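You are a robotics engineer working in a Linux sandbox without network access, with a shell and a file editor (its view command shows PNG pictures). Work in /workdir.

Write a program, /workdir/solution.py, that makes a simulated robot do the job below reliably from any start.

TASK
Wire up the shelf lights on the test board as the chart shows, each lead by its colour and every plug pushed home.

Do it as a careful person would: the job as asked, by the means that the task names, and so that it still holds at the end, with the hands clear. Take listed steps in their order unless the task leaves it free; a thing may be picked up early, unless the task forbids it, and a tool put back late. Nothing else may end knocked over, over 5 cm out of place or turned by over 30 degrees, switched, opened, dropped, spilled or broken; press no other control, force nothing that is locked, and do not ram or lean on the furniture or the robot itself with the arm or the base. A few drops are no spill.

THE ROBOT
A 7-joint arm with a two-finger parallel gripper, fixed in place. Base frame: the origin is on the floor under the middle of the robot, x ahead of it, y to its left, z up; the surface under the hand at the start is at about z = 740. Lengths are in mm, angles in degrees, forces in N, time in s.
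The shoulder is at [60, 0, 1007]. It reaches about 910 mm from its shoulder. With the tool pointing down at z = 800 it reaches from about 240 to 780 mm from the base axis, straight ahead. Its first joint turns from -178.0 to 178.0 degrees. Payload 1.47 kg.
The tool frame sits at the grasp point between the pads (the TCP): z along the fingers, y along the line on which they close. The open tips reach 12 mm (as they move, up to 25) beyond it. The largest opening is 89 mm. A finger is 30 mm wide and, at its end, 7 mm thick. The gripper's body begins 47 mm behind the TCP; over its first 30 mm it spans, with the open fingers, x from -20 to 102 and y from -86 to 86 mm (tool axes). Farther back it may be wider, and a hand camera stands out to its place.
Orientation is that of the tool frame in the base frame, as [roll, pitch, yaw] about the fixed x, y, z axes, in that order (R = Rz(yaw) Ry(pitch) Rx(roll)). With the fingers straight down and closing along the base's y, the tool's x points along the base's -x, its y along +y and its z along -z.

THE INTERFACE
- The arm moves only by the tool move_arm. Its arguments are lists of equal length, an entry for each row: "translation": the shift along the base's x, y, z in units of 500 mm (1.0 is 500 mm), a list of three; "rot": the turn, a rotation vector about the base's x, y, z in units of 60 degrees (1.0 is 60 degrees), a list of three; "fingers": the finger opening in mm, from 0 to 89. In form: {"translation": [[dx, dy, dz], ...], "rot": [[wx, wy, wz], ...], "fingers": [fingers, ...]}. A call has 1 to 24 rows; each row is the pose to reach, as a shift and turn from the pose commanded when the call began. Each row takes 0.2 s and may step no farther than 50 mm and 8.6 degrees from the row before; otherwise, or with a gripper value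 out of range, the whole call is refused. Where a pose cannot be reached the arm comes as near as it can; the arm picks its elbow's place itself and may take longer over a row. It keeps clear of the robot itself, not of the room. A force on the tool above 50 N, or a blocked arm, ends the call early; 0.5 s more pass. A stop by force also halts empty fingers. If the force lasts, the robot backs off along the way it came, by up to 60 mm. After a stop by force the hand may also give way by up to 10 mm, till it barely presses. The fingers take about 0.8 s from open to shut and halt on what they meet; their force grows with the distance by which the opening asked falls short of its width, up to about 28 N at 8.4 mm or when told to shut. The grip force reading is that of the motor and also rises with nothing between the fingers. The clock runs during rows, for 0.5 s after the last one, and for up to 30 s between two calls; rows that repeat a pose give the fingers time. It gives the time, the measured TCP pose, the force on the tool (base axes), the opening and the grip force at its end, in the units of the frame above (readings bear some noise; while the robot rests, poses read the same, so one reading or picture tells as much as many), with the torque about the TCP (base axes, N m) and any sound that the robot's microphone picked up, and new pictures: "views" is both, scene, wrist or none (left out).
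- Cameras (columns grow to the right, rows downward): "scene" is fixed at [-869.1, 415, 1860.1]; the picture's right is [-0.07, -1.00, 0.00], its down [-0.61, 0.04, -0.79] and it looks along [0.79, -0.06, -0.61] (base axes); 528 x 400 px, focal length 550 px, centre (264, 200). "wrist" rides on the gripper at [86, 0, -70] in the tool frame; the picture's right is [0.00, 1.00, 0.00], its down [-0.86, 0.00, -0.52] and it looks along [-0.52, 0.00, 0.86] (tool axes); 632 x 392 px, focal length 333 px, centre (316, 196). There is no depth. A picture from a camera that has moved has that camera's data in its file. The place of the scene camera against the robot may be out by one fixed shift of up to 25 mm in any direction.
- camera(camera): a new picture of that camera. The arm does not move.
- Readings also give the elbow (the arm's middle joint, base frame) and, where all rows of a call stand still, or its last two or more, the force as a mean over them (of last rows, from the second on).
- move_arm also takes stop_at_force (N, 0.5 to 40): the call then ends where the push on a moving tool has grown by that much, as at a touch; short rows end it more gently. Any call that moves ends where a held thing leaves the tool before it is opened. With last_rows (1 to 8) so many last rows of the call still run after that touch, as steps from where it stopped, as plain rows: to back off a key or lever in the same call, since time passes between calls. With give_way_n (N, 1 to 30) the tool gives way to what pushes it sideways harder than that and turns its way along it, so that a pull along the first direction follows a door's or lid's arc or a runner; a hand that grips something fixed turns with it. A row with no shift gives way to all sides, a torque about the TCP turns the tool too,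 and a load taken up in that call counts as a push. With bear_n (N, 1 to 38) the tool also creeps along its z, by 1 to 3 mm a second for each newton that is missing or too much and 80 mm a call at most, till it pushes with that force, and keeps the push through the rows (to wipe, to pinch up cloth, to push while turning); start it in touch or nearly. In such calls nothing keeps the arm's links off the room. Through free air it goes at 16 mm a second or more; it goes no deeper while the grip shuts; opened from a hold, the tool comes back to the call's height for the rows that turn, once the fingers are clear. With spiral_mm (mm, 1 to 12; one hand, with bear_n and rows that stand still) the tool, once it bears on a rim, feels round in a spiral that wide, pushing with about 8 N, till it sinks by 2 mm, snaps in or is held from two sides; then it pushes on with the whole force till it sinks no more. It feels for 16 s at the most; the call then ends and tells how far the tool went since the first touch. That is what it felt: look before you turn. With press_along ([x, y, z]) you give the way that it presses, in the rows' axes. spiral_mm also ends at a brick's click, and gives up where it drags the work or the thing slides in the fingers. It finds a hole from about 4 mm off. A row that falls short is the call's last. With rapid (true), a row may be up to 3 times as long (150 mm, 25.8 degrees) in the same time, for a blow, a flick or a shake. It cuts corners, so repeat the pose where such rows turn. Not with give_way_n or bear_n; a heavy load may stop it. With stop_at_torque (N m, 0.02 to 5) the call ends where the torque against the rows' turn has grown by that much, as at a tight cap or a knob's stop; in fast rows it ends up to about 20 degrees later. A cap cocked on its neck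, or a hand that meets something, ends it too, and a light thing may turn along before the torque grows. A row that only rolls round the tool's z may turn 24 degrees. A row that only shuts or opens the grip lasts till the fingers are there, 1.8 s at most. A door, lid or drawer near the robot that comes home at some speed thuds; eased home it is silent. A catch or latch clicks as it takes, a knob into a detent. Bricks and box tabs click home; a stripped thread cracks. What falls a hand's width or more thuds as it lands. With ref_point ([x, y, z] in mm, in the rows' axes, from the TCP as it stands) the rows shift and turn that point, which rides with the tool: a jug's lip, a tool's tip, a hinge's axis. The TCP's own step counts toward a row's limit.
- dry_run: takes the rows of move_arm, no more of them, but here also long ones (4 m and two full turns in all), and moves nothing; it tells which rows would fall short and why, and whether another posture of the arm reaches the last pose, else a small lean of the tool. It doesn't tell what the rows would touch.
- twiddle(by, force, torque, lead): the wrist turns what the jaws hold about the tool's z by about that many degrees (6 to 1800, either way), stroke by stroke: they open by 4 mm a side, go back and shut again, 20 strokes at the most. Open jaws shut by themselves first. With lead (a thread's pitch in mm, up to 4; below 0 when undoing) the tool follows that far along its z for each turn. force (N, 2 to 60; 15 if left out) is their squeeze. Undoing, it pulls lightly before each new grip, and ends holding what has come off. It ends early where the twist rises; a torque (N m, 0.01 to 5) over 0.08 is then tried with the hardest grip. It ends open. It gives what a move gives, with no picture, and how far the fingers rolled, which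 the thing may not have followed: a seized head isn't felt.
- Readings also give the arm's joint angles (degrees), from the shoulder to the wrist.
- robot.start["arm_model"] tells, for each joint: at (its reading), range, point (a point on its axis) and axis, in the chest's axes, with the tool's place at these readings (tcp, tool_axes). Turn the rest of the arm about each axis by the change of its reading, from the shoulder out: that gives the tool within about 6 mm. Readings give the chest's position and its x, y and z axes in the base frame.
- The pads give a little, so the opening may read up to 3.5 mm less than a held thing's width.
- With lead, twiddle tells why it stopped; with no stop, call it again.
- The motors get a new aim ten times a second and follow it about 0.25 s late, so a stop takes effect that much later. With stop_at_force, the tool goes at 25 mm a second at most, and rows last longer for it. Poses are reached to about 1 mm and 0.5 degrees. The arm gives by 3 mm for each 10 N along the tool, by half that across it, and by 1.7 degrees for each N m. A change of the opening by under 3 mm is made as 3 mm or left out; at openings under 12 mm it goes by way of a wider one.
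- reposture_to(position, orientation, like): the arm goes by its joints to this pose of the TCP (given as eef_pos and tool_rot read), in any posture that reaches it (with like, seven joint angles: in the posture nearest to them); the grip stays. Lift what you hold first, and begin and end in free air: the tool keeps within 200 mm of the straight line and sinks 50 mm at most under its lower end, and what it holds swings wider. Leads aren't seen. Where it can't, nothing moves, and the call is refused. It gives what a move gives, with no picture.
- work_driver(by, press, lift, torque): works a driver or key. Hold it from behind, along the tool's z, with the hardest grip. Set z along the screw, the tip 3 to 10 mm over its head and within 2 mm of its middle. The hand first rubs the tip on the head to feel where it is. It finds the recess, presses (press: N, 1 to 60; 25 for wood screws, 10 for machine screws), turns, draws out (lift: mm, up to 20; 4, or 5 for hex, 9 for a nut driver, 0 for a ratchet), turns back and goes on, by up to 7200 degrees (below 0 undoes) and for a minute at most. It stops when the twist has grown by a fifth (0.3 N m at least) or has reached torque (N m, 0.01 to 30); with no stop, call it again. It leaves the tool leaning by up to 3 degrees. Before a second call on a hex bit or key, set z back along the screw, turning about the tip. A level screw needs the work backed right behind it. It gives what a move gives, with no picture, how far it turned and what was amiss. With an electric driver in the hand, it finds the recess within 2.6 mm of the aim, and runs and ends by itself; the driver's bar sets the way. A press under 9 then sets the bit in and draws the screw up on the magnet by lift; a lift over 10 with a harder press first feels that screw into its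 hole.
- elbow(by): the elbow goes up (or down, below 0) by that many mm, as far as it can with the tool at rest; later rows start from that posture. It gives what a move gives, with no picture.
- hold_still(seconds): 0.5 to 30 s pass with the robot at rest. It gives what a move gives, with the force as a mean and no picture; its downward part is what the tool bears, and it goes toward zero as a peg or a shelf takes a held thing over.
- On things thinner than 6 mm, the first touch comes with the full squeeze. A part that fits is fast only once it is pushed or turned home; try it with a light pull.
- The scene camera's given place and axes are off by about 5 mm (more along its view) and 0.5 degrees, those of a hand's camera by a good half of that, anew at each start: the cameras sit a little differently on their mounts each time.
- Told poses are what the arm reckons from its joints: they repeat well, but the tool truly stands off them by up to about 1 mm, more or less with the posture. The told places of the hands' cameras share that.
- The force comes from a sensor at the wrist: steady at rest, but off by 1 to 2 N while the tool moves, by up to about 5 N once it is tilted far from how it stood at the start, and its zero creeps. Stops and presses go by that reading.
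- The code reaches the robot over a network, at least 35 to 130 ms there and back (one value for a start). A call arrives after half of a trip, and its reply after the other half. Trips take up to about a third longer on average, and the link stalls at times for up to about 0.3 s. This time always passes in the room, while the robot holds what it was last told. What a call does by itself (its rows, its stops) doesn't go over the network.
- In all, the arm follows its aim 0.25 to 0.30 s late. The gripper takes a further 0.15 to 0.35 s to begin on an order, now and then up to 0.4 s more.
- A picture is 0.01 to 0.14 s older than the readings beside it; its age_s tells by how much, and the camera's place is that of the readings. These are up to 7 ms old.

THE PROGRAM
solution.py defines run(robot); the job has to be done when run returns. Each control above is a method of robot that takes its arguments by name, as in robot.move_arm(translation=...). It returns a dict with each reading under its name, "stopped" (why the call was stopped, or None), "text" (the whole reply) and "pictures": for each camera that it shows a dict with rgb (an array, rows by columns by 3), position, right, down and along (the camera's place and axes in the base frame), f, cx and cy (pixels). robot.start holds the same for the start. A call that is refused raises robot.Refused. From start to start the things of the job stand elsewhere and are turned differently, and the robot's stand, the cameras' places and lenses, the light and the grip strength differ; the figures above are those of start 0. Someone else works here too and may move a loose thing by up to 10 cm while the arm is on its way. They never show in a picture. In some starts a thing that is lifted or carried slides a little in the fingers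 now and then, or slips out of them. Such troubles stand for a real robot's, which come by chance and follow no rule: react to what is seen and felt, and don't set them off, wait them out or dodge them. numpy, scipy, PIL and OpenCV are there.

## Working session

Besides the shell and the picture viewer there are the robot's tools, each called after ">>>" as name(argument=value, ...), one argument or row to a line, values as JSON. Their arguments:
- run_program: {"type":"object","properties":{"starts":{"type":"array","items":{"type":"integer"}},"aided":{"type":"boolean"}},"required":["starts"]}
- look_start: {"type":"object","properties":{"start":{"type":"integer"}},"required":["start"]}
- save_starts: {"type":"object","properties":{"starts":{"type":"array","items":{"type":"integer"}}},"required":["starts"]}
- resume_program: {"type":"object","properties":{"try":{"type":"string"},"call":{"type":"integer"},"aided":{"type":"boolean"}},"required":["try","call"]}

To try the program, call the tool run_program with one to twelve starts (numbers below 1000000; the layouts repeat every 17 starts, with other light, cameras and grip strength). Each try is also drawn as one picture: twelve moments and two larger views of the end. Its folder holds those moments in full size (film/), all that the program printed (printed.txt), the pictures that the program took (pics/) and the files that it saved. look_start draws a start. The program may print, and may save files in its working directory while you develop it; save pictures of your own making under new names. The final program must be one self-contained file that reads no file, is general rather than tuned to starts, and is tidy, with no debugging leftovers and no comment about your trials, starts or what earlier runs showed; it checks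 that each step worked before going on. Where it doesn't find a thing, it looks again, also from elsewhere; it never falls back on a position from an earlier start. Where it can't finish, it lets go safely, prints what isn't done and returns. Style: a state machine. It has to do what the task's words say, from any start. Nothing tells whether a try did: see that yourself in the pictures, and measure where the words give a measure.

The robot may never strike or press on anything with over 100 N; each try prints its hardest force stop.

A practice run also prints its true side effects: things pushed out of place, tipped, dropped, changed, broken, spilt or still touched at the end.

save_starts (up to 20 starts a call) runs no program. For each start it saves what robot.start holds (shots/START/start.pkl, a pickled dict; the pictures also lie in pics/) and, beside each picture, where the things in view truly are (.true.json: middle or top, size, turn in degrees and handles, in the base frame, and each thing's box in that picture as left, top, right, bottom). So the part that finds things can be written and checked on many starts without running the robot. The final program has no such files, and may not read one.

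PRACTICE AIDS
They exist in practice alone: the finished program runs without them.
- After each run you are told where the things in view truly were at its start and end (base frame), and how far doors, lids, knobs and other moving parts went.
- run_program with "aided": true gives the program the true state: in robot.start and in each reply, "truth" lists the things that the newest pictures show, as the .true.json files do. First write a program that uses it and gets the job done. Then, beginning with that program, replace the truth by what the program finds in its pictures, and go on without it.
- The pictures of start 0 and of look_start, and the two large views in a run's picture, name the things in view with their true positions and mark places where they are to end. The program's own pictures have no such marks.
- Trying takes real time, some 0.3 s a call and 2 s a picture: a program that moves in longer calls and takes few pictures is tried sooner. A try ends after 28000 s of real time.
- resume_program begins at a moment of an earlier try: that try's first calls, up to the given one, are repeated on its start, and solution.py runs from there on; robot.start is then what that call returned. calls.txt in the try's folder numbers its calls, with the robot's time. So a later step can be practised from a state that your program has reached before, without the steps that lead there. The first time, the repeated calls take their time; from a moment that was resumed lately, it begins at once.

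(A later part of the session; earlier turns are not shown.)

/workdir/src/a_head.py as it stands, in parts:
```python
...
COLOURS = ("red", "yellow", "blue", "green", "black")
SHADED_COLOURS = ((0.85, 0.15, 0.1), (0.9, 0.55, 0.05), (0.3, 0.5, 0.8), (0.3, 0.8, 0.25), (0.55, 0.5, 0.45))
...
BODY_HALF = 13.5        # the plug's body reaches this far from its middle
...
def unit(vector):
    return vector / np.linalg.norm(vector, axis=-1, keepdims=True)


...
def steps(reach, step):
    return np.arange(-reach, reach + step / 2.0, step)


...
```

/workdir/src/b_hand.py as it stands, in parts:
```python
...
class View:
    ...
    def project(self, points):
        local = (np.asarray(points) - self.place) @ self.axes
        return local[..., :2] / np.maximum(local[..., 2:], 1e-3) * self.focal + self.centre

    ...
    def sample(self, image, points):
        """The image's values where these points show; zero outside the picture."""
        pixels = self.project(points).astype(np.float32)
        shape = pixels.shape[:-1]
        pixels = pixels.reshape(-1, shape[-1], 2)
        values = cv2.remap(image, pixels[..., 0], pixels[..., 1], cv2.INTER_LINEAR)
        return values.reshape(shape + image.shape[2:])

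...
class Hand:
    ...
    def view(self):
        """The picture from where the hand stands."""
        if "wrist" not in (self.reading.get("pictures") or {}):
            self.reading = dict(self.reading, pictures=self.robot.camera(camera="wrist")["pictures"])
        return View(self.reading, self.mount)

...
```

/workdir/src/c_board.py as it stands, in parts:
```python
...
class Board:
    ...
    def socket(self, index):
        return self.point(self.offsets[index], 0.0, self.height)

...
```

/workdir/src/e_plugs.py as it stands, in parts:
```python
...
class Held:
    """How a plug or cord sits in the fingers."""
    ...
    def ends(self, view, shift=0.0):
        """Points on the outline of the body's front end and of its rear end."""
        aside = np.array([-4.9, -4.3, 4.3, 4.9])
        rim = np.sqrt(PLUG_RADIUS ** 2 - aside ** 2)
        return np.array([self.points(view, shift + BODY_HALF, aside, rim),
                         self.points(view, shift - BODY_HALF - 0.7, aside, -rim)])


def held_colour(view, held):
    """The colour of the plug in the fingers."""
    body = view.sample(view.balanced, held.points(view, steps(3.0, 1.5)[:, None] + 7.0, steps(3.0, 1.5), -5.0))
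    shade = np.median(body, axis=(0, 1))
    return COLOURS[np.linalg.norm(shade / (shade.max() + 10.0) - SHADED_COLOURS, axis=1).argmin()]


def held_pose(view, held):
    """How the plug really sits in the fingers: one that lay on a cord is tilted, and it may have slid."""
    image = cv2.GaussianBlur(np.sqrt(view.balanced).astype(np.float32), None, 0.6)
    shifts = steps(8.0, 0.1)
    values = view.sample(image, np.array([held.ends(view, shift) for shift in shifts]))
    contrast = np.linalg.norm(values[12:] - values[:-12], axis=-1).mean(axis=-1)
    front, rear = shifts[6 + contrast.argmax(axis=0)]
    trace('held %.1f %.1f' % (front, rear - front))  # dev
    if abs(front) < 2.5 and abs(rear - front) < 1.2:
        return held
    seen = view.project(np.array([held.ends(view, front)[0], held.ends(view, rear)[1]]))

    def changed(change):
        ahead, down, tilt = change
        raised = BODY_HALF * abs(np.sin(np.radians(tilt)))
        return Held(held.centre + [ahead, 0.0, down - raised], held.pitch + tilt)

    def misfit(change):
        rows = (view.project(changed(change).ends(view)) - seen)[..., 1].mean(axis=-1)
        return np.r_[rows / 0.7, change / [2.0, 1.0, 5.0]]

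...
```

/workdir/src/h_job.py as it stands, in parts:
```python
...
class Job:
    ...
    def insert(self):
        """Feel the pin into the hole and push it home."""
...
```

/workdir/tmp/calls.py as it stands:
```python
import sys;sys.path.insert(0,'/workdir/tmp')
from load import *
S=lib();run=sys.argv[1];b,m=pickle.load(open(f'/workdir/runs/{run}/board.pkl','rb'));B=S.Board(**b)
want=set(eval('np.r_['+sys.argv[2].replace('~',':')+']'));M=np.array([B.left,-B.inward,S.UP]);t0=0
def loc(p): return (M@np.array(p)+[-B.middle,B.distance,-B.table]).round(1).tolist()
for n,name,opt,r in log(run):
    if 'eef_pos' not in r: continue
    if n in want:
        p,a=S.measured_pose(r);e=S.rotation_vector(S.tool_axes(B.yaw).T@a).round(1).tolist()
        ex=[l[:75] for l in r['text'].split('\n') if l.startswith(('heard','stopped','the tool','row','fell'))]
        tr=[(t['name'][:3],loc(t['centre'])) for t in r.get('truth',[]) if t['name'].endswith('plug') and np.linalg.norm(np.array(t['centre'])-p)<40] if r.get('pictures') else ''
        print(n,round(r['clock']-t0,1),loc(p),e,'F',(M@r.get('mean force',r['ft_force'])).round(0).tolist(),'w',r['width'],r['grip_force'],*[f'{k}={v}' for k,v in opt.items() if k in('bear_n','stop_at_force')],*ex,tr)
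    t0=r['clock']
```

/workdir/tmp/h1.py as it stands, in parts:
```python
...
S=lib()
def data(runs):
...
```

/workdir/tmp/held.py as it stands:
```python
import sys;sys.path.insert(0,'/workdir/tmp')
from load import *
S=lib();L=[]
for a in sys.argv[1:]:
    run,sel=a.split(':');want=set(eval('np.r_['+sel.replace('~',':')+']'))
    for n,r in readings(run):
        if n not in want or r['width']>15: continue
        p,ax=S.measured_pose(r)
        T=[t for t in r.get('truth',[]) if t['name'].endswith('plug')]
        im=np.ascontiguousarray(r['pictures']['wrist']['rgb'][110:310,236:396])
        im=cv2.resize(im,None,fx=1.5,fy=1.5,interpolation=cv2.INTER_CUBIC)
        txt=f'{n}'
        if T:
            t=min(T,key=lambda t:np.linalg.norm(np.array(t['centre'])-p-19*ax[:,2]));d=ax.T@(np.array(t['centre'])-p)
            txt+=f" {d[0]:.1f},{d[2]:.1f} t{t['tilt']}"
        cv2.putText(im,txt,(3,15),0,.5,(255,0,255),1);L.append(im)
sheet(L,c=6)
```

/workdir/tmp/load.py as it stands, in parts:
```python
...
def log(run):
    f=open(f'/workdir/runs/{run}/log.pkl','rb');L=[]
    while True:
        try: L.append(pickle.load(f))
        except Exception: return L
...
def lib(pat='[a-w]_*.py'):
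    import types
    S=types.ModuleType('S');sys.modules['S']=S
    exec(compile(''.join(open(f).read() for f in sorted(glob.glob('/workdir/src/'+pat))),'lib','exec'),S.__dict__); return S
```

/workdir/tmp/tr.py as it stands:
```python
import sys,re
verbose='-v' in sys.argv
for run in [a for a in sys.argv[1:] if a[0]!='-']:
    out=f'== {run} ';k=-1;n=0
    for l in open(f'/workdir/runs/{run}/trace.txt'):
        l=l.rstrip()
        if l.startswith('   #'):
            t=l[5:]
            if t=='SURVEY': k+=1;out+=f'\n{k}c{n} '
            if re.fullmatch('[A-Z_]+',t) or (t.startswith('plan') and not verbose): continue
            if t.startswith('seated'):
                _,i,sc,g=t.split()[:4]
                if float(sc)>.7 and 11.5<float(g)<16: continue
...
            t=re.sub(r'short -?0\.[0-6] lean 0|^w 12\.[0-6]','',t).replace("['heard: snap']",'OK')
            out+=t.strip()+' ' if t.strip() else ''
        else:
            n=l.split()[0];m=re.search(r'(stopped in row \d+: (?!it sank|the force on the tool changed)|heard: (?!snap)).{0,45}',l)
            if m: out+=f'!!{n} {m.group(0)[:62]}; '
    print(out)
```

>>> run_program(
  starts=[1,2,3,7,10,15],
  aided=true,
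)

```text
start 1: the program ran to its end; ended at 957 s after 554 calls; force stops 0; side effects: none; picture: runs/010_start1/film.png
truly, at the start (base frame, mm): red lead middle [368.0, 277.0, 744.0]; red plug middle [374.0, 391.0, 746.0], turned -23.0 degrees; red plug middle [433.0, 369.0, 746.0], turned -20.0 degrees; yellow lead middle [299.0, 420.0, 742.0]; yellow plug middle [363.0, 514.0, 746.0], turned -51.0 degrees; yellow plug middle [404.0, 465.0, 746.0], turned -51.0 degrees; blue lead middle [520.0, 66.0, 743.0]; blue plug middle [581.0, 162.0, 746.0], turned -49.0 degrees; blue plug middle [623.0, 114.0, 746.0], turned -48.0 degrees; green lead middle [624.0, 98.0, 742.0]; green plug middle [715.0, 167.0, 746.0], turned -69.0 degrees; green plug middle [738.0, 107.0, 746.0], turned -69.0 degrees; black lead middle [415.0, 265.0, 742.0]; black plug middle [492.0, 349.0, 746.0], turned -59.0 degrees; black plug middle [525.0, 295.0, 746.0], turned -59.0 degrees; compartment lid middle [57.0, 580.0, 752.0], turned -39.0 degrees
truly, at the end (base frame, mm): red lead middle [362.0, 420.0, 761.0]; red plug middle [362.0, 559.0, 784.0], turned -45.0 degrees; red plug middle [499.0, 422.0, 784.0], turned -45.0 degrees; yellow lead middle [414.0, 359.0, 763.0]; yellow plug middle [436.0, 485.0, 785.0], turned -45.0 degrees; yellow plug middle [535.0, 386.0, 784.0], turned -45.0 degrees; blue lead middle [564.0, 215.0, 762.0]; blue plug middle [570.0, 351.0, 784.0], turned -44.0 degrees; blue plug middle [701.0, 220.0, 784.0], turned -45.0 degrees; green lead middle [614.0, 160.0, 762.0]; green plug middle [636.0, 285.0, 785.0], turned -45.0 degrees; green plug middle [736.0, 185.0, 784.0], turned -45.0 degrees; black lead middle [739.0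, 47.0, 762.0]; black plug middle [832.0, 89.0, 784.0], turned -45.0 degrees; black plug middle [772.0, 149.0, 784.0], turned -45.0 degrees; short divider middle [214.0, 656.0, 767.0], turned 45.0 degrees
10 of 10 plugs are home.

start 2: the program ran to its end; ended at 1349 s after 800 calls; force stops 0; side effects: none; picture: runs/010_start2/film.png
truly, at the start (base frame, mm): red lead middle [355.0, 267.0, 743.0]; red plug middle [378.0, 383.0, 746.0], turned -26.0 degrees; red plug middle [431.0, 347.0, 746.0], turned -24.0 degrees; yellow lead middle [275.0, 439.0, 742.0]; yellow plug middle [341.0, 533.0, 746.0], turned -51.0 degrees; yellow plug middle [381.0, 483.0, 746.0], turned -51.0 degrees; blue lead middle [560.0, 79.0, 744.0]; blue plug middle [582.0, 190.0, 746.0], turned -26.0 degrees; blue plug middle [638.0, 163.0, 746.0], turned -32.0 degrees; green lead middle [622.0, 71.0, 742.0]; green plug middle [699.0, 156.0, 746.0], turned -58.0 degrees; green plug middle [732.0, 101.0, 746.0], turned -58.0 degrees; black lead middle [451.0, 255.0, 744.0]; black plug middle [535.0, 333.0, 746.0], turned -63.0 degrees; black plug middle [564.0, 276.0, 746.0], turned -64.0 degrees
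truly, at the end (base frame, mm): red lead middle [327.0, 455.0, 760.0]; red plug middle [326.0, 595.0, 784.0], turned -45.0 degrees; red plug middle [464.0, 457.0, 784.0], turned -45.0 degrees; yellow lead middle [378.0, 395.0, 762.0]; yellow plug middle [400.0, 521.0, 784.0], turned -45.0 degrees; yellow plug middle [499.0, 421.0, 784.0], turned -45.0 degrees; blue lead middle [534.0, 246.0, 762.0]; blue plug middle [535.0, 386.0, 784.0], turned -43.0 degrees; blue plug middle [665.0, 255.0, 784.0], turned -46.0 degrees; green lead middle [576.0, 197.0, 762.0]; green plug middle [601.0, 320.0, 784.0], turned -45.0 degrees; green plug middle [701.0, 220.0, 784.0], turned -45.0 degrees; black lead middle [430.0, 360.0, 748.0]; black plug middle [523.0, 341.0, 746.0], turned -124.0 degrees; black plug middle [529.0, 282.0, 746.0], turned -115.0 degrees
Not done: no blue plug is home in socket 5 from the left.
Not done: no black plug is home in socket 9 from the left.
Not done: no black plug is home in socket 10 from the left.
7 of 10 plugs are home.

start 3: the program ran to its end; ended at 1061 s after 600 calls; force stops 0; side effects: none; picture: runs/010_start3/film.png
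truly, at the start (base frame, mm): red lead middle [330.0, 253.0, 744.0]; red plug middle [329.0, 367.0, 746.0], turned -15.0 degrees; red plug middle [391.0, 350.0, 747.0], turned -15.0 degrees; yellow lead middle [185.0, 441.0, 742.0]; yellow plug middle [285.0, 496.0, 746.0], turned -78.0 degrees; yellow plug middle [299.0, 433.0, 746.0], turned -78.0 degrees; blue lead middle [495.0, 21.0, 742.0]; blue plug middle [519.0, 132.0, 746.0], turned -28.0 degrees; blue plug middle [575.0, 102.0, 746.0], turned -28.0 degrees; green lead middle [602.0, -70.0, 742.0]; green plug middle [621.0, 42.0, 746.0], turned -26.0 degrees; green plug middle [679.0, 14.0, 746.0], turned -26.0 degrees; black lead middle [337.0, 252.0, 744.0]; black plug middle [434.0, 312.0, 746.0], turned -76.0 degrees; black plug middle [451.0, 252.0, 746.0], turned -75.0 degrees
truly, at the end (base frame, mm): red lead middle [358.0, 383.0, 768.0]; red plug middle [326.0, 524.0, 784.0], turned -44.0 degrees; red plug middle [464.0, 386.0, 784.0], turned -45.0 degrees; yellow lead middle [378.0, 338.0, 774.0]; yellow plug middle [499.0, 351.0, 785.0], turned -45.0 degrees; yellow plug middle [400.0, 450.0, 784.0], turned -45.0 degrees; blue lead middle [530.0, 179.0, 761.0]; blue plug middle [535.0, 315.0, 784.0], turned -45.0 degrees; blue plug middle [665.0, 185.0, 784.0], turned -45.0 degrees; green lead middle [576.0, 127.0, 761.0]; green plug middle [601.0, 250.0, 784.0], turned -45.0 degrees; green plug middle [701.0, 149.0, 784.0], turned -45.0 degrees; black lead middle [725.0, 67.0, 807.0]; black plug middle [736.0, 114.0, 784.0], turned -45.0 degrees; black plug middle [796.0, 54.0, 784.0], turned -36.0 degrees; wiring chart middle [806.0, 391.0, 873.0], turned -45.0 degrees
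10 of 10 plugs are home.

start 7: the program ran to its end; ended at 852 s after 513 calls; force stops 0; side effects: none; picture: runs/010_start7/film.png
truly, at the start (base frame, mm): red lead middle [382.0, -117.0, 742.0]; red plug middle [470.0, -45.0, 746.0], turned -67.0 degrees; red plug middle [495.0, -103.0, 746.0], turned -67.0 degrees; yellow lead middle [379.0, 104.0, 742.0]; yellow plug middle [493.0, 106.0, 746.0], turned -105.0 degrees; yellow plug middle [476.0, 44.0, 746.0], turned -105.0 degrees; blue lead middle [296.0, -441.0, 742.0]; blue plug middle [388.0, -374.0, 746.0], turned -70.0 degrees; blue plug middle [410.0, -433.0, 746.0], turned -70.0 degrees; green lead middle [396.0, -596.0, 742.0]; green plug middle [501.0, -550.0, 746.0], turned -82.0 degrees; green plug middle [509.0, -613.0, 746.0], turned -82.0 degrees; black lead middle [355.0, -223.0, 742.0]; black plug middle [465.0, -194.0, 746.0], turned -91.0 degrees; black plug middle [463.0, -258.0, 746.0], turned -91.0 degrees; wiring chart middle [815.0, -281.0, 873.0], turned -100.0 degrees
truly, at the end (base frame, mm): red lead middle [453.0, -58.0, 760.0]; red plug middle [551.0, 40.0, 784.0], turned -90.0 degrees; red plug middle [551.0, -155.0, 784.0], turned -90.0 degrees; yellow lead middle [463.0, -136.0, 766.0]; yellow plug middle [551.0, -205.0, 784.0], turned -90.0 degrees; yellow plug middle [551.0, -65.0, 784.0], turned -89.0 degrees; blue lead middle [451.0, -347.0, 761.0]; blue plug middle [551.0, -255.0, 784.0], turned -90.0 degrees; blue plug middle [551.0, -440.0, 784.0], turned -90.0 degrees; green lead middle [447.0, -417.0, 762.0]; green plug middle [551.0, -348.0, 784.0], turned -90.0 degrees; green plug middle [551.0, -490.0, 784.0], turned -90.0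 degrees; black lead middle [456.0, -589.0, 762.0]; black plug middle [551.0, -625.0, 784.0], turned -90.0 degrees; black plug middle [551.0, -540.0, 784.0], turned -90.0 degrees; short divider middle [515.0, 213.0, 767.0], turned 0.0 degrees
10 of 10 plugs are home.

start 10: the program ran to its end; ended at 880 s after 513 calls; force stops 0; side effects: none; picture: runs/010_start10/film.png
truly, at the start (base frame, mm): red lead middle [343.0, 267.0, 742.0]; red plug middle [367.0, 379.0, 746.0], turned -28.0 degrees; red plug middle [424.0, 348.0, 746.0], turned -28.0 degrees; yellow lead middle [193.0, 477.0, 742.0]; yellow plug middle [287.0, 543.0, 746.0], turned -71.0 degrees; yellow plug middle [307.0, 482.0, 746.0], turned -71.0 degrees; blue lead middle [374.0, 131.0, 737.0]; blue plug middle [438.0, 225.0, 747.0], turned -51.0 degrees; blue plug middle [478.0, 176.0, 746.0], turned -50.0 degrees; green lead middle [556.0, 30.0, 742.0]; green plug middle [652.0, 90.0, 746.0], turned -74.0 degrees; green plug middle [670.0, 29.0, 746.0], turned -74.0 degrees; black lead middle [415.0, 229.0, 744.0]; black plug middle [463.0, 321.0, 746.0], turned -54.0 degrees; black plug middle [501.0, 269.0, 746.0], turned -54.0 degrees
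truly, at the end (base frame, mm): red lead middle [325.0, 456.0, 762.0]; red plug middle [326.0, 595.0, 783.0], turned -44.0 degrees; red plug middle [464.0, 457.0, 784.0], turned -45.0 degrees; yellow lead middle [377.0, 396.0, 761.0]; yellow plug middle [400.0, 520.0, 784.0], turned -45.0 degrees; yellow plug middle [499.0, 422.0, 784.0], turned -45.0 degrees; blue lead middle [529.0, 250.0, 768.0]; blue plug middle [665.0, 255.0, 784.0], turned 135.0 degrees; blue plug middle [535.0, 386.0, 784.0], turned 135.0 degrees; green lead middle [576.0, 197.0, 761.0]; green plug middle [600.0, 320.0, 784.0], turned -45.0 degrees; black plug middle [796.0, 124.0, 784.0], turned -45.0 degrees; short divider middle [178.0, 692.0, 767.0], turned 45.0 degrees; short divider middle [148.0, 721.0, 767.0], turned 45.0 degrees; slotted block middle [148.0, 721.0, 749.0], turned -45.0 degrees; compartment lid middle [21.0, 615.0, 752.0], turned -39.0 degrees
10 of 10 plugs are home.

start 15: the program ran to its end; ended at 954 s after 552 calls; force stops 0; side effects: none; picture: runs/010_start15/film.png
truly, at the start (base frame, mm): red lead middle [330.0, -1.0, 742.0]; red plug middle [444.0, -3.0, 746.0], turned -107.0 degrees; red plug middle [425.0, -64.0, 746.0], turned -107.0 degrees; yellow lead middle [406.0, 298.0, 742.0]; yellow plug middle [512.0, 256.0, 746.0], turned -128.0 degrees; yellow plug middle [473.0, 206.0, 746.0], turned -128.0 degrees; blue lead middle [330.0, -307.0, 744.0]; blue plug middle [408.0, -223.0, 746.0], turned -56.0 degrees; blue plug middle [440.0, -276.0, 746.0], turned -61.0 degrees; green lead middle [353.0, -333.0, 742.0]; green plug middle [465.0, -354.0, 746.0], turned -117.0 degrees; green plug middle [437.0, -411.0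, 746.0], turned -114.0 degrees; black lead middle [397.0, -220.0, 742.0]; black plug middle [492.0, -158.0, 746.0], turned -73.0 degrees; black plug middle [511.0, -219.0, 746.0], turned -73.0 degrees
truly, at the end (base frame, mm): red lead middle [453.0, 93.0, 760.0]; red plug middle [551.0, 190.0, 784.0], turned -90.0 degrees; red plug middle [551.0, -5.0, 784.0], turned -90.0 degrees; yellow lead middle [462.0, 17.0, 766.0]; yellow plug middle [551.0, -55.0, 784.0], turned -90.0 degrees; yellow plug middle [551.0, 85.0, 784.0], turned -89.0 degrees; blue lead middle [451.0, -198.0, 761.0]; blue plug middle [551.0, -105.0, 784.0], turned -90.0 degrees; blue plug middle [551.0, -290.0, 784.0], turned -91.0 degrees; green lead middle [447.0, -269.0, 762.0]; green plug middle [551.0, -198.0, 784.0], turned -90.0 degrees; green plug middle [551.0, -340.0, 784.0], turned -90.0 degrees; black lead middle [450.0, -421.0, 777.0]; black plug middle [551.0, -390.0, 784.0], turned -90.0 degrees; black plug middle [551.0, -475.0, 784.0], turned 90.0 degrees; short divider middle [515.0, 363.0, 767.0], turned 0.0 degrees
10 of 10 plugs are home.
```

```bash
cd /workdir && sed -i 's|            t=re.sub(r.short|            t=re.sub(r"^held -?[0-2].[0-9] -?0.[0-9]$","",t)\n&|' tmp/tr.py && python tmp/tr.py 010_start2 010_start3 010_start7 | cut -c1-260
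```

```text
== 010_start2 felt [740.1 740.1] [  45.   663.9  784.1 -141.6  295. ] 0.16 dldlueueaa 
0c32 yellow (278,47) -6 > (293,230) 
1c50 yellow (216,63) 12 > (248,230) 
2c70 red (146,127) 17 > 0 23:2 22:5 22:4 21:7 | 19:14 18:17 18:18 15:15* | 14:16* 14:19* | mouth [ 0.2 -0.1] OK 
3c109 red (67,74) -36 > 2 short 0.8 lean 0 25:0 24:4 23:6 23:8 | 18:17 16:16 16:18 14:19* | mouth [0.8 0.4] OK 
4c148 black (14,53) -76 > (173,230) short 6.0 lean 0 SETBACK! 
5c163 black (14,52) -78 > (163,230) short 6.0 lean 0 SETBACK! 
6c178 black (14,53) -75 > (163,230) short 6.0 lean 0 SETBACK! 
7c193 black (13,52) -78 > (163,230) short 5.7 lean 0 SETBACK! 
8c208 black (13,52) -76 > (163,230) short 5.8 lean 0 SETBACK! 
9c223 yellow (250,229) 0 > 3 22:5 22:4 22:8 22:11 | 18:14 18:20 18:20 14:17* | mouth [0.6 0.2] OK 
10c265 yellow (311,228) 87 > 1 held -0.4 1.1 24:-0 23:0 22:1 21:3 | 16:9 15:10 14:10 13:11* | 12:12* 12:14* 12:18* | mouth [0.2 0.2] OK 
11c306 green (-240,60) -14 > (-276,230) 
12c324 blue (-135,119) 19 > 4 held 3.9 -4.5 HELD [10.6  0.  17.4] 11.4 SETBACK! 
13c347 blue (-187,117) -27 > 6 held 1.7 -1.1 24:1 23:2 22:3 20:4 | 19:7 18:9 17:9 15:9* | 15:9* 14:12* 14:15* 14:20* | mouth [0.7 0.3] OK 
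14c385 blue (-43,138) 43 > 4 held 3.9 -4.1 HELD [10.1  0.  17.7] 10.5 SETBACK! 
15c408 blue (21,160) 59 > 4 short 1.0 lean 0 SETBACK! 
16c424 blue (21,161) 61 > 4 held 2.5 -3.4 HELD [ 9.7  0.  20.7] 9.0 25:0 23:-0 22:0 21:-0 | 15:24 14:25 14:26 13:27 | mouth [ 0.4 -1.6] [] SETBACK! 
17c475 blue (-25,145) 40 > 4 held 3.9 -7.9 HELD [12.8  0.  14.2] 19.7 25:0 23:0 22:0 20:0 | 14:22 13:24 13:24 12:29 | mouth [ 0.3 -3. ] [] SHOVE w 0.0 SETBACK! 
18c525 UNPLUG? 0.96 17.0 SETBACK! 
19c545 blue (26,158) 44 > 4 !!560 stopped in row 3: the held thing left the tool; the commanded ; SETBACK! 
20c563 blue (32,147) 49 > 4 held 3.0 -4.0 HELD [10.1  0.  17.6] 10.5 25:0 24:-0 23:0 21:0 | 14:20 14:22 14:25 14:27 | mouth [ 0.3 -1.4] [] SHOVE w 6.8 19:38 19:39 19:39 19:40 | mouth [ 0.2 -6.9] OK 
21c640 blue (43,16) 1 > (-66,230) link 10 SETBACK! 
22c651 blue (43,16) 1 > (-61,230) link 10 SETBACK! 
23c662 blue (43,16) 1 > (-66,230) link 10 SETBACK! 
24c673 blue (43,16) 1 > (-61,230) link 10 SETBACK! 
25c684 green (-263,222) 38 > 5 short 0.7 lean 0 23:-0 22:2 21:4 20:5 | 17:12 17:14 15:12 14:13* | 13:13* 13:16* | mouth [0.6 0.1] OK 
26c721 green (-296,102) -60 > 7 short -1.0 lean 0 23:3 23:5 22:6 21:7 | 19:17 19:18 18:22 15:16* | 14:17* | mouth [ 0.6 -0.1] OK 
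27c760 blue (43,16) 1 > (-66,230) link 10 SETBACK! 
28c772 blue (43,16) 1 > (-66,230) link 10 SETBACK! 
29c783 blue (43,16) 1 > (-61,230) link 10 SETBACK! 
30c794 
== 010_start3 felt [739.9 739.9] [  45.   615.   783.9 -192.6  293. ] 0.09 dldlueueaa 
0c33 black (51,117) -30 > (127,228) 
1c52 blue (-80,154) 16 > 4 23:1 22:2 22:7 20:6 | 18:13 18:16 16:13 14:13* | 14:15* 14:17* | mouth [-0.5  0.1] OK 
2c89 blue (-143,127) -54 > 6 23:2 22:3 21:5 20:7 | 19:12 19:13 17:13 16:13* | 15:13* 14:15* 14:19* | mouth [-0.2  0.2] OK 
3c126 green (-217,145) 17 > 5 23:3 22:4 22:6 21:8 | 18:13 18:17 18:20 14:15* | 13:16* | mouth [-0.2  0.5] OK 
4c167 green (-275,117) -59 > 7 23:2 22:3 22:5 22:10 | 17:10 17:14 15:14* | 14:15* 14:19* | mouth [-0.1 -0.1] OK 
5c203 yellow (341,62) -32 > (367,227) 
6c224 yellow (295,119) 3 > (307,227) 
7c244 black (105,87) -30 > (132,228) 
8c262 red (168,150) 6 > 2 23:2 23:6 22:8 22:10 | 18:14 18:18 15:16 14:16* | 14:18* | mouth [-0.4  0.4] OK 
9c298 red (238,138) 11 > 0 23:1 22:4 22:6 21:8 | 18:17 18:21 18:21 14:16* | 14:20* | mouth [-0.   0.2] OK 
10c334 black (124,193) -102 > (107,228) link 14 short 3.1 lean 0 
11c349 black (125,194) -102 > (107,228) link 14 short 3.0 lean 0 
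12c365 black (125,193) -102 > 8 23:1 22:3 22:6 22:9 | 17:14 18:14 17:18 14:14* | 13:15* 13:18* | mouth [-0.1  0.4] OK 
13c402 black (111,110) 95 > 9 held -0.5 -6.9 HELD [ 7.8  0.  15.9] 15.4 SETBACK! 
14c424 black (-78,208) 51 > 9 short 1.3 lean 0 held -5.2 -1.9 HELD [ 1.9  0.  19.9] 3.6 23:0 23:-0 21:0 20:2 | 20:21 20:23 20:24 20:27 | mouth [-2.9 -6.2] [] SETBACK! 
15c472 black (-213,136) 11 > 9 held -1.7 -2.0 HELD [ 5.4  0.  21.5] 4.4 23:1 22:3 21:3 20:4 | 18:9 17:8 16:9 15:9* | 14:12* 14:14* 14:15* 14:17* | mouth [-0.4  0.1] OK 
16c514 yellow (308,227) 0 > 1 23:1 22:3 22:5 20:5 | 18:15 17:17 15:15 14:15* | 13:17* | mouth [-0.   0.2] OK 
17c552 yellow (381,216) 80 > 3 23:2 23:4 22:7 21:4 | 19:11 18:15 18:15 16:12* | 14:11* 14:15* 14:20* | mouth [-0.2 -0.9] OK 
18c593 
== 010_start7 felt [740.1 740.3] [   0.   564.7  784.2 -292.8  294. ] 0.11 dldlueueaa 
0c33 yellow (337,89) -16 > (367,228) 
1c55 red (189,69) 22 > 2 23:3 23:4 22:6 20:7 | 19:14 19:15 18:15 15:13* | 14:14* 14:17* | mouth [-0.2 -0.2] OK 
2c97 red (248,94) 25 > 0 23:4 23:5 22:7 20:7 | 19:14 19:16 18:17 15:13* | 14:15* 14:18* | mouth [-0.5  0.2] OK 
3c137 black (98,99) -2 > (102,229) 
4c157 yellow (359,226) -54 > 1 23:2 22:4 22:6 22:8 | 16:12 16:13 13:13* | 13:18* | mouth [-0.3  0.7] OK 
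5c195 yellow (397,77) 33 > 3 24:0 23:3 22:4 20:4 | 19:9 19:10 17:10 16:9* | 15:10* 15:13* 15:14* 15:17* | mouth [-0.5 -0.1] OK 
6c236 black (35,109) 9 > (47,229) short -0.7 lean 0 
7c257 blue (-81,177) 20 > 4 short -0.7 lean 0 23:4 22:5 22:7 20:8 | 19:17 19:18 18:21 15:17* | mouth [-0.6  0.5] OK 
8c296 blue (-142,144) -57 > 6 23:2 22:3 21:3 20:5 | 19:10 17:10 17:11 15:11* | 14:11* 14:15* 14:17* | mouth [-0.9  0.2] OK 
9c336 green (-257,64) 9 > 5 23:3 23:4 22:6 22:8 | 18:15 18:18 18:20 14:14* | 14:16* | mouth [-0.8  1. ] OK 
10c378 green (-312,56) -54 > 7 short 0.0 lean 7 24:1 23:5 23:6 21:3 | 19:8 17:8 17:9 15:9* | 15:10* 15:12* 15:15* 15:18* | mouth [-0.9 -1.8] OK 
11c419 black (48,230) 1 > 8 23:0 21:2 21:3 19:3 | 17:8 16:9 15:9 14:9* | 12:10* 13:13* 13:15* 13:17* | mouth [-0.7  0.1] OK 
12c462 black (29,205) 100 > 9 w 11.9 23:4 23:5 22:5 21:6 | 18:14 18:16 16:16 15:16* | 14:16* | mouth [-0.7 -0.1] OK 
13c506 
```

```bash
cd /workdir && python tmp/mos.py 010_start2:0,4,11,12,14,16,20,21 010_start3:0,8,10,13,14,15,18 && cp tmp/a.png tmp/b.png && python tmp/held.py 010_start2:324~520 010_start3:402~490
```

```text
(no output)
```

View /workdir/tmp/b.png

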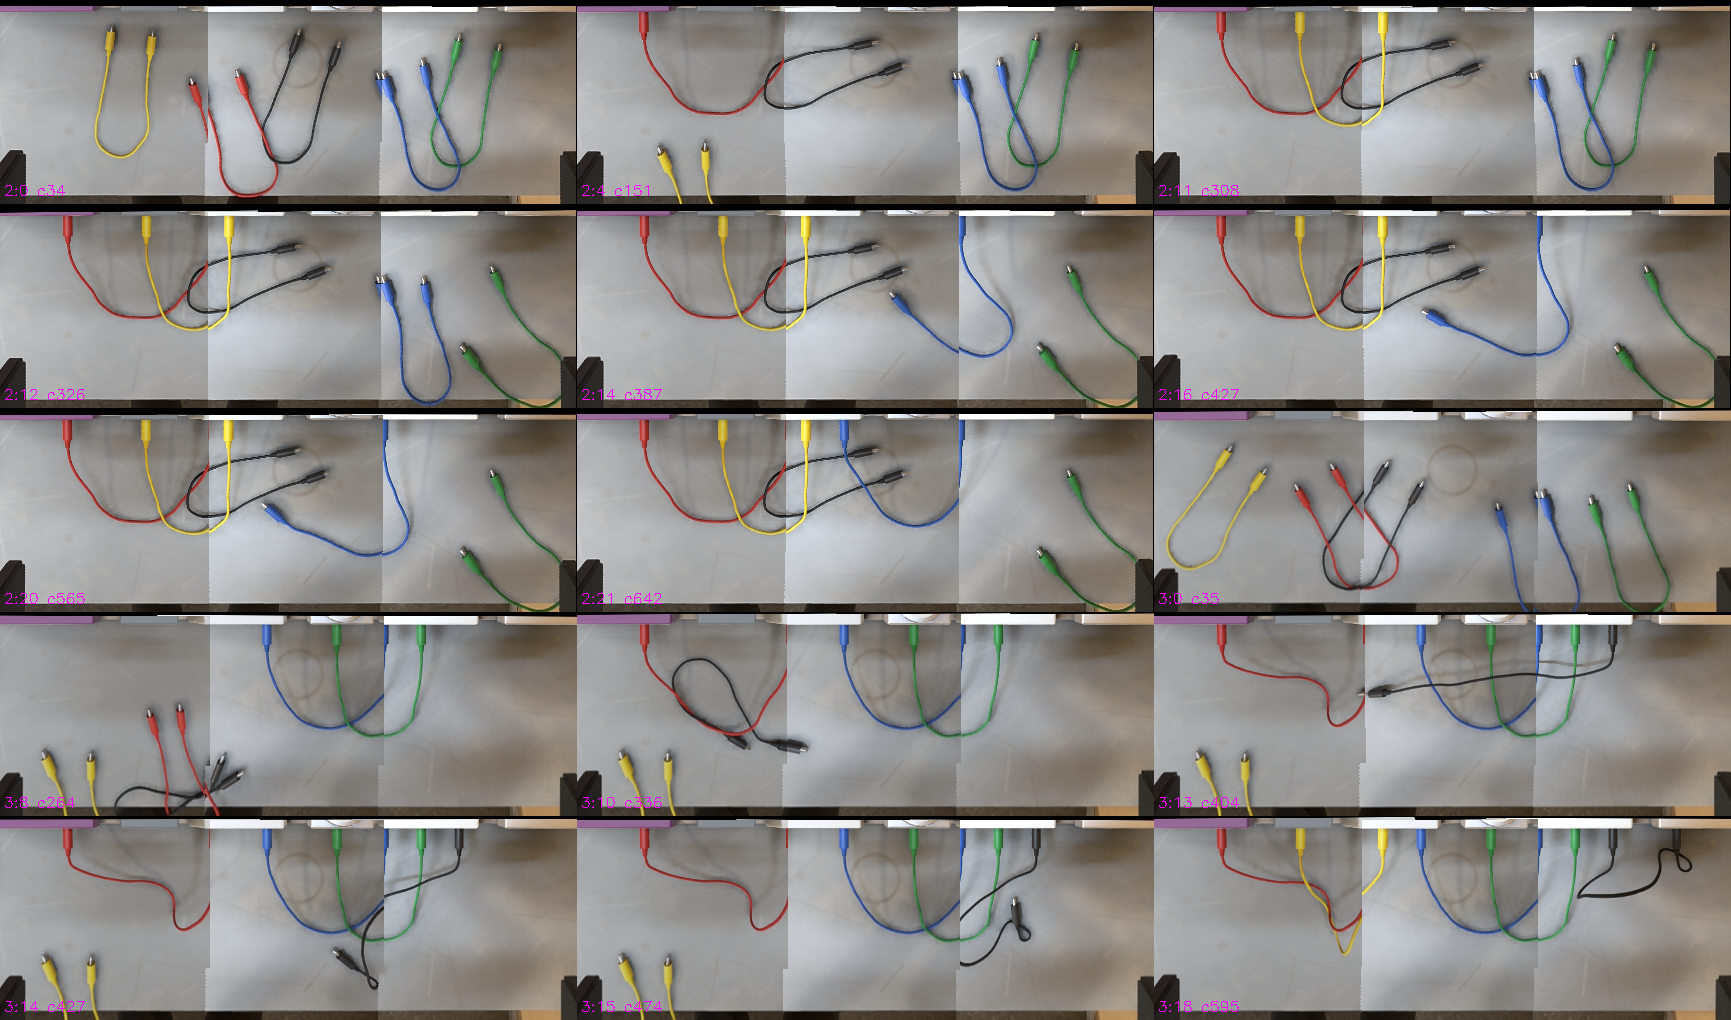

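View /workdir/tmp/a.png

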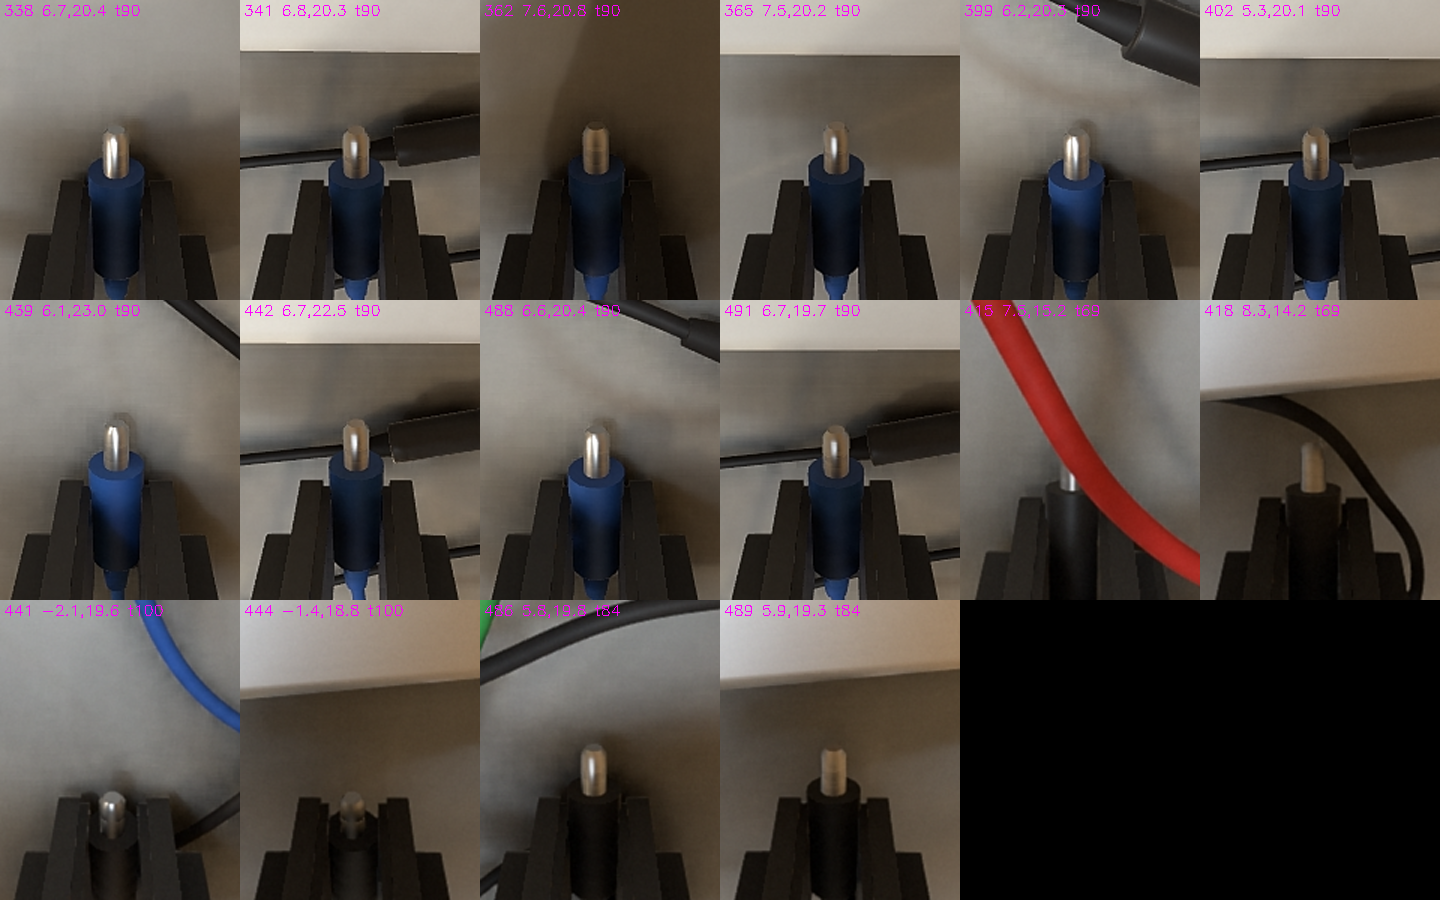

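```bash
cd /workdir
python tmp/calls.py 010_start2 158~162 | cut -c1-140; python - <<'E'
import sys;sys.path.insert(0,'/workdir/tmp')
from load import *
for n,name,opt,r in log('010_start2'):
    if n in(159,160,161): print(n,r['ft_force'],r['wrist_torque'])
for run in sorted(glob.glob('runs/010*'))+['runs/009_start0','runs/009_start8']:
    g=[r['grip_force'] for n,name,opt,r in log(run[5:]) if 11<r.get('width',0)<13];print(run[5:],np.median(g),end='; ')
E
python tmp/tr.py 010_start1 010_start10 010_start15 | grep -E "==|SETB|!!|HELD|SPIRAL|link|seated" | cut -c1-200
```

```text
158 1.9 [19.0, 53.2, 98.6] [-0.1, -0.2, 78.2] F [-0.0, -0.0, -0.0] w 20.8 0.0 
159 2.9 [19.0, 53.6, 42.6] [-0.1, -0.2, 78.2] F [0.0, -0.0, -0.0] w 20.8 0.1 stop_at_force=5.0 
160 2.2 [19.3, 53.3, 32.3] [0.1, 0.1, 78.2] F [0.0, 1.0, -0.0] w 20.8 0.1 stop_at_force=4.0 stopped in row 8: the force on the tool changed 
161 0.8 [19.3, 53.3, 32.3] [0.1, 0.1, 78.2] F [0.0, 1.0, -0.0] w 20.8 0.0 
159 [0.2, 0.2, -0.1] [-0.04, 0.03, 0.01]
160 [-0.7, -0.4, -0.3] [-0.02, -0.02, 0.01]
161 [-0.6, -0.4, -0.2] [-0.01, -0.03, 0.02]
010_start1 27.9; 010_start10 27.9; 010_start15 27.9; 010_start2 27.9; 010_start3 26.9; 010_start7 28.0; 009_start0 27.9; 009_start8 27.9; == 010_start1 felt [740.  739.8] [  45.   663.4  783.9 -193.1  296. ] 0.13 dldlueueaa 
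12c373 green (-166,110) -61 > (-107,231) link 25 w 2.9 
== 010_start10 felt [740.3 740.3] [  45.   664.7  784.3 -142.3  294. ] 0.12 dldlueueaa 
== 010_start15 felt [740.1 740. ] [   0.   565.   784.  -143.5  295. ] 0.15 dldlueueaa 
12c469 black (-48,151) 31 > 8 short 5.5 lean 0 SETBACK! 
13c485 black (-50,155) 73 > (-222,229) link 21 short 0.7 lean 0 w 2.8 
```

```bash
cd /workdir && cat > tmp/ed.py <<'E'
def sub(f,a,b,n=1):
    s=open(f).read();assert s.count(a)>=1,(f,a);open(f,'w').write(s.replace(a,b,n))
def between(f,a,b,new):
    s=open(f).read();i=s.index(a);j=s.index(b,i) if b else len(s);open(f,'w').write(s[:i]+new+s[j:])
A,Bh,C,P,T,G,J=['/workdir/src/'+n+'.py' for n in 'a_head b_hand c_board e_plugs f_table g_plan h_job'.split()]
E
python - <<'E'
import sys;sys.path.insert(0,'tmp')
from ed import *
between(P,'def held_pose',None,'''def held_shifts(view, held, colour):
    """How far ahead of their expected places the front and the rear end of the held plug show."""
    shade = np.array(SHADED_COLOURS[COLOURS.index(colour)])
    hue = unit(shade - shade.mean()) * (colour != "black")
    image = cv2.GaussianBlur((np.sqrt(view.balanced) @ (hue - 0.04)).astype(np.float32), None, 0.6)
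    shifts = steps(11.0, 0.1)
    values = view.sample(image, np.array([held.ends(view, shift) for shift in shifts])).mean(axis=-1)
    return shifts[6 + ((values[:-12] - values[12:]) * [1.0, -1.0]).argmax(axis=0)]


def held_pose(view, held, front, rear):
    """How the plug sits in the fingers if its ends show with these shifts.
    One that lay on a cord is tilted and sits higher."""
    seen = view.project(np.array([held.ends(view, front)[0], held.ends(view, rear)[1]]))

    def changed(change):
        ahead, down, tilt = change
        raised = BODY_HALF * abs(np.sin(np.radians(tilt)))
        return Held(held.centre + [ahead, 0.0, down - raised], held.pitch + tilt)

    def misfit(change):
        rows = (view.project(changed(change).ends(view)) - seen)[..., 1].mean(axis=-1)
        return np.r_[rows / 0.7, change / [2.5, 1.0, 5.0]]

    return changed(least_squares(misfit, [0.0, 0.0, 2.0 * (front - rear)]).x)


''')
E
cat > tmp/h3.py <<'E'
import sys;sys.path.insert(0,'/workdir/tmp')
from h1 import *
S.trace=lambda *a:None
D=[d for d in data(sorted(os.path.basename(p) for p in glob.glob('/workdir/runs/'+sys.argv[1])))]
last={};L={}
for run,n,v,c,d,t,z in D:
    if z<790: last[run]=v.tcp[2]-746.1;continue
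    if run not in last: continue
    h=S.Held(np.array([6.,0,last[run]]),0.)
    if S.held_colour(v,h)!=c: print('COLOUR',run,n,c,S.held_colour(v,h))
    f,r=S.held_shifts(v,h,c)
    if abs(t)<1.5: L.setdefault(c,[]).append(r-f)
    if abs(f)>3 or abs(r-f)>1.2 or abs(t)>3.5:
        g=S.held_pose(v,h,f,r);print(run[1:3],run[9:],n,c[:3],'z0 %.1f'%h.centre[2],'true',d[[0,2]].round(1),-round(t),'est',g.centre[[0,2]].round(1),round(g.pitch))
for c,a in L.items(): print(c,len(a),np.percentile(a,[0,10,50,90,100]).round(1))
E
python tmp/h3.py '0[01][0789]_*'
```

```text
07 0 191 blu z0 20.2 true [ 4.3 21.9] -13 est [ 8.4 17.6] -15
07 10 66 yel z0 20.6 true [ 5.3 20.3] 0 est [ 5.6 17.2] 11
07 10 109 bla z0 20.1 true [ 2.8 20.3] 0 est [ 3.3 18.9] -4
07 10 195 blu z0 23.4 true [ 5.6 23.5] 0 est [ 6.3 22.6] -5
08 0 143 yel z0 23.6 true [ 4.7 23.4] 0 est [ 5.6 22.6] -5
08 0 345 bla z0 20.8 true [ 5.3 20.5] 0 est [ 5.6 19.9] 3
08 10 189 red z0 23.4 true [ 6.9 23.6] 0 est [ 7.5 23. ] -4
08 10 347 blu z0 20.5 true [ 6.5 20.7] 0 est [ 7.2 19.7] -5
08 10 411 blu z0 23.4 true [ 6.2 23.3] 0 est [ 6.6 22.6] -5
09 0 402 gre z0 23.7 true [ 2.5 24. ] -2 est [ 3.4 22.8] -3
09 10 326 blu z0 24.1 true [ 9.6 22.6] -6 est [ 8.9 23.2] -8
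09 10 450 bla z0 23.5 true [ 6.4 19.7] 16 est [ 5.4 20.1] 12
09 10 513 bla z0 24.0 true [ 8.  22.6] 5 est [ 7.7 22.7] 5
09 10 571 bla z0 23.5 true [ 4.3 22.8] 2 est [ 3.3 23.1] 0
09 10 611 yel z0 20.7 true [ 8.5 20.5] 0 est [ 8.4 20.3] -5
09 7 249 gre z0 24.6 true [ 3.  25.8] -10 est [ 4.5 23.7] 3
10 10 52 gre z0 20.8 true [ 6.1 20.4] 0 est [ 7.1 20.3] -4
10 10 89 gre z0 23.2 true [ 8.1 23.3] 0 est [ 8.3 22.9] -4
10 10 204 yel z0 20.3 true [ 5.9 19.7] 0 est [ 6.3 19.6] -4
10 10 242 red z0 20.7 true [ 7.1 21. ] -1 est [ 7.3 20.3] -4
10 10 450 blu z0 22.7 true [ 6.7 22. ] 0 est [ 7.  21.8] -6
10 10 488 blu z0 23.1 true [ 7.3 23.3] 0 est [ 7.2 22.5] -5
10 2 282 yel z0 23.7 true [ 6.1 24.2] -3 est [ 7. 23.] -5
10 2 402 blu z0 20.2 true [ 5.3 20.1] 0 est [ 5.5 17.9] 8
10 2 442 blu z0 22.9 true [ 6.7 22.5] 0 est [ 7.4 22.1] 3
10 2 491 blu z0 20.3 true [ 6.7 19.7] 0 est [ 6.2 18.1] 8
10 3 418 bla z0 20.1 true [ 8.3 14.2] 21 est [ 8.5 14.8] 18
10 3 444 bla z0 21.5 true [-1.4 18.8] -10 est [ 0.2 18.3] -10
10 3 489 bla z0 22.7 true [ 5.9 19.3] 6 est [ 5.4 21.4] 4
10 7 394 gre z0 21.9 true [ 6.9 23.2] -7 est [ 8.6 21.7] 2
red 26 [-0.6 -0.3  0.4  1.1  1.3]
green 25 [-0.8 -0.7  0.5  1.   1.3]
yellow 28 [-5.1 -0.6  0.6  1.2  1.6]
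black 22 [-1.3 -0.5  0.3  0.7  0.9]
blue 30 [-3.3 -0.5  0.6  1.5  1.8]
```

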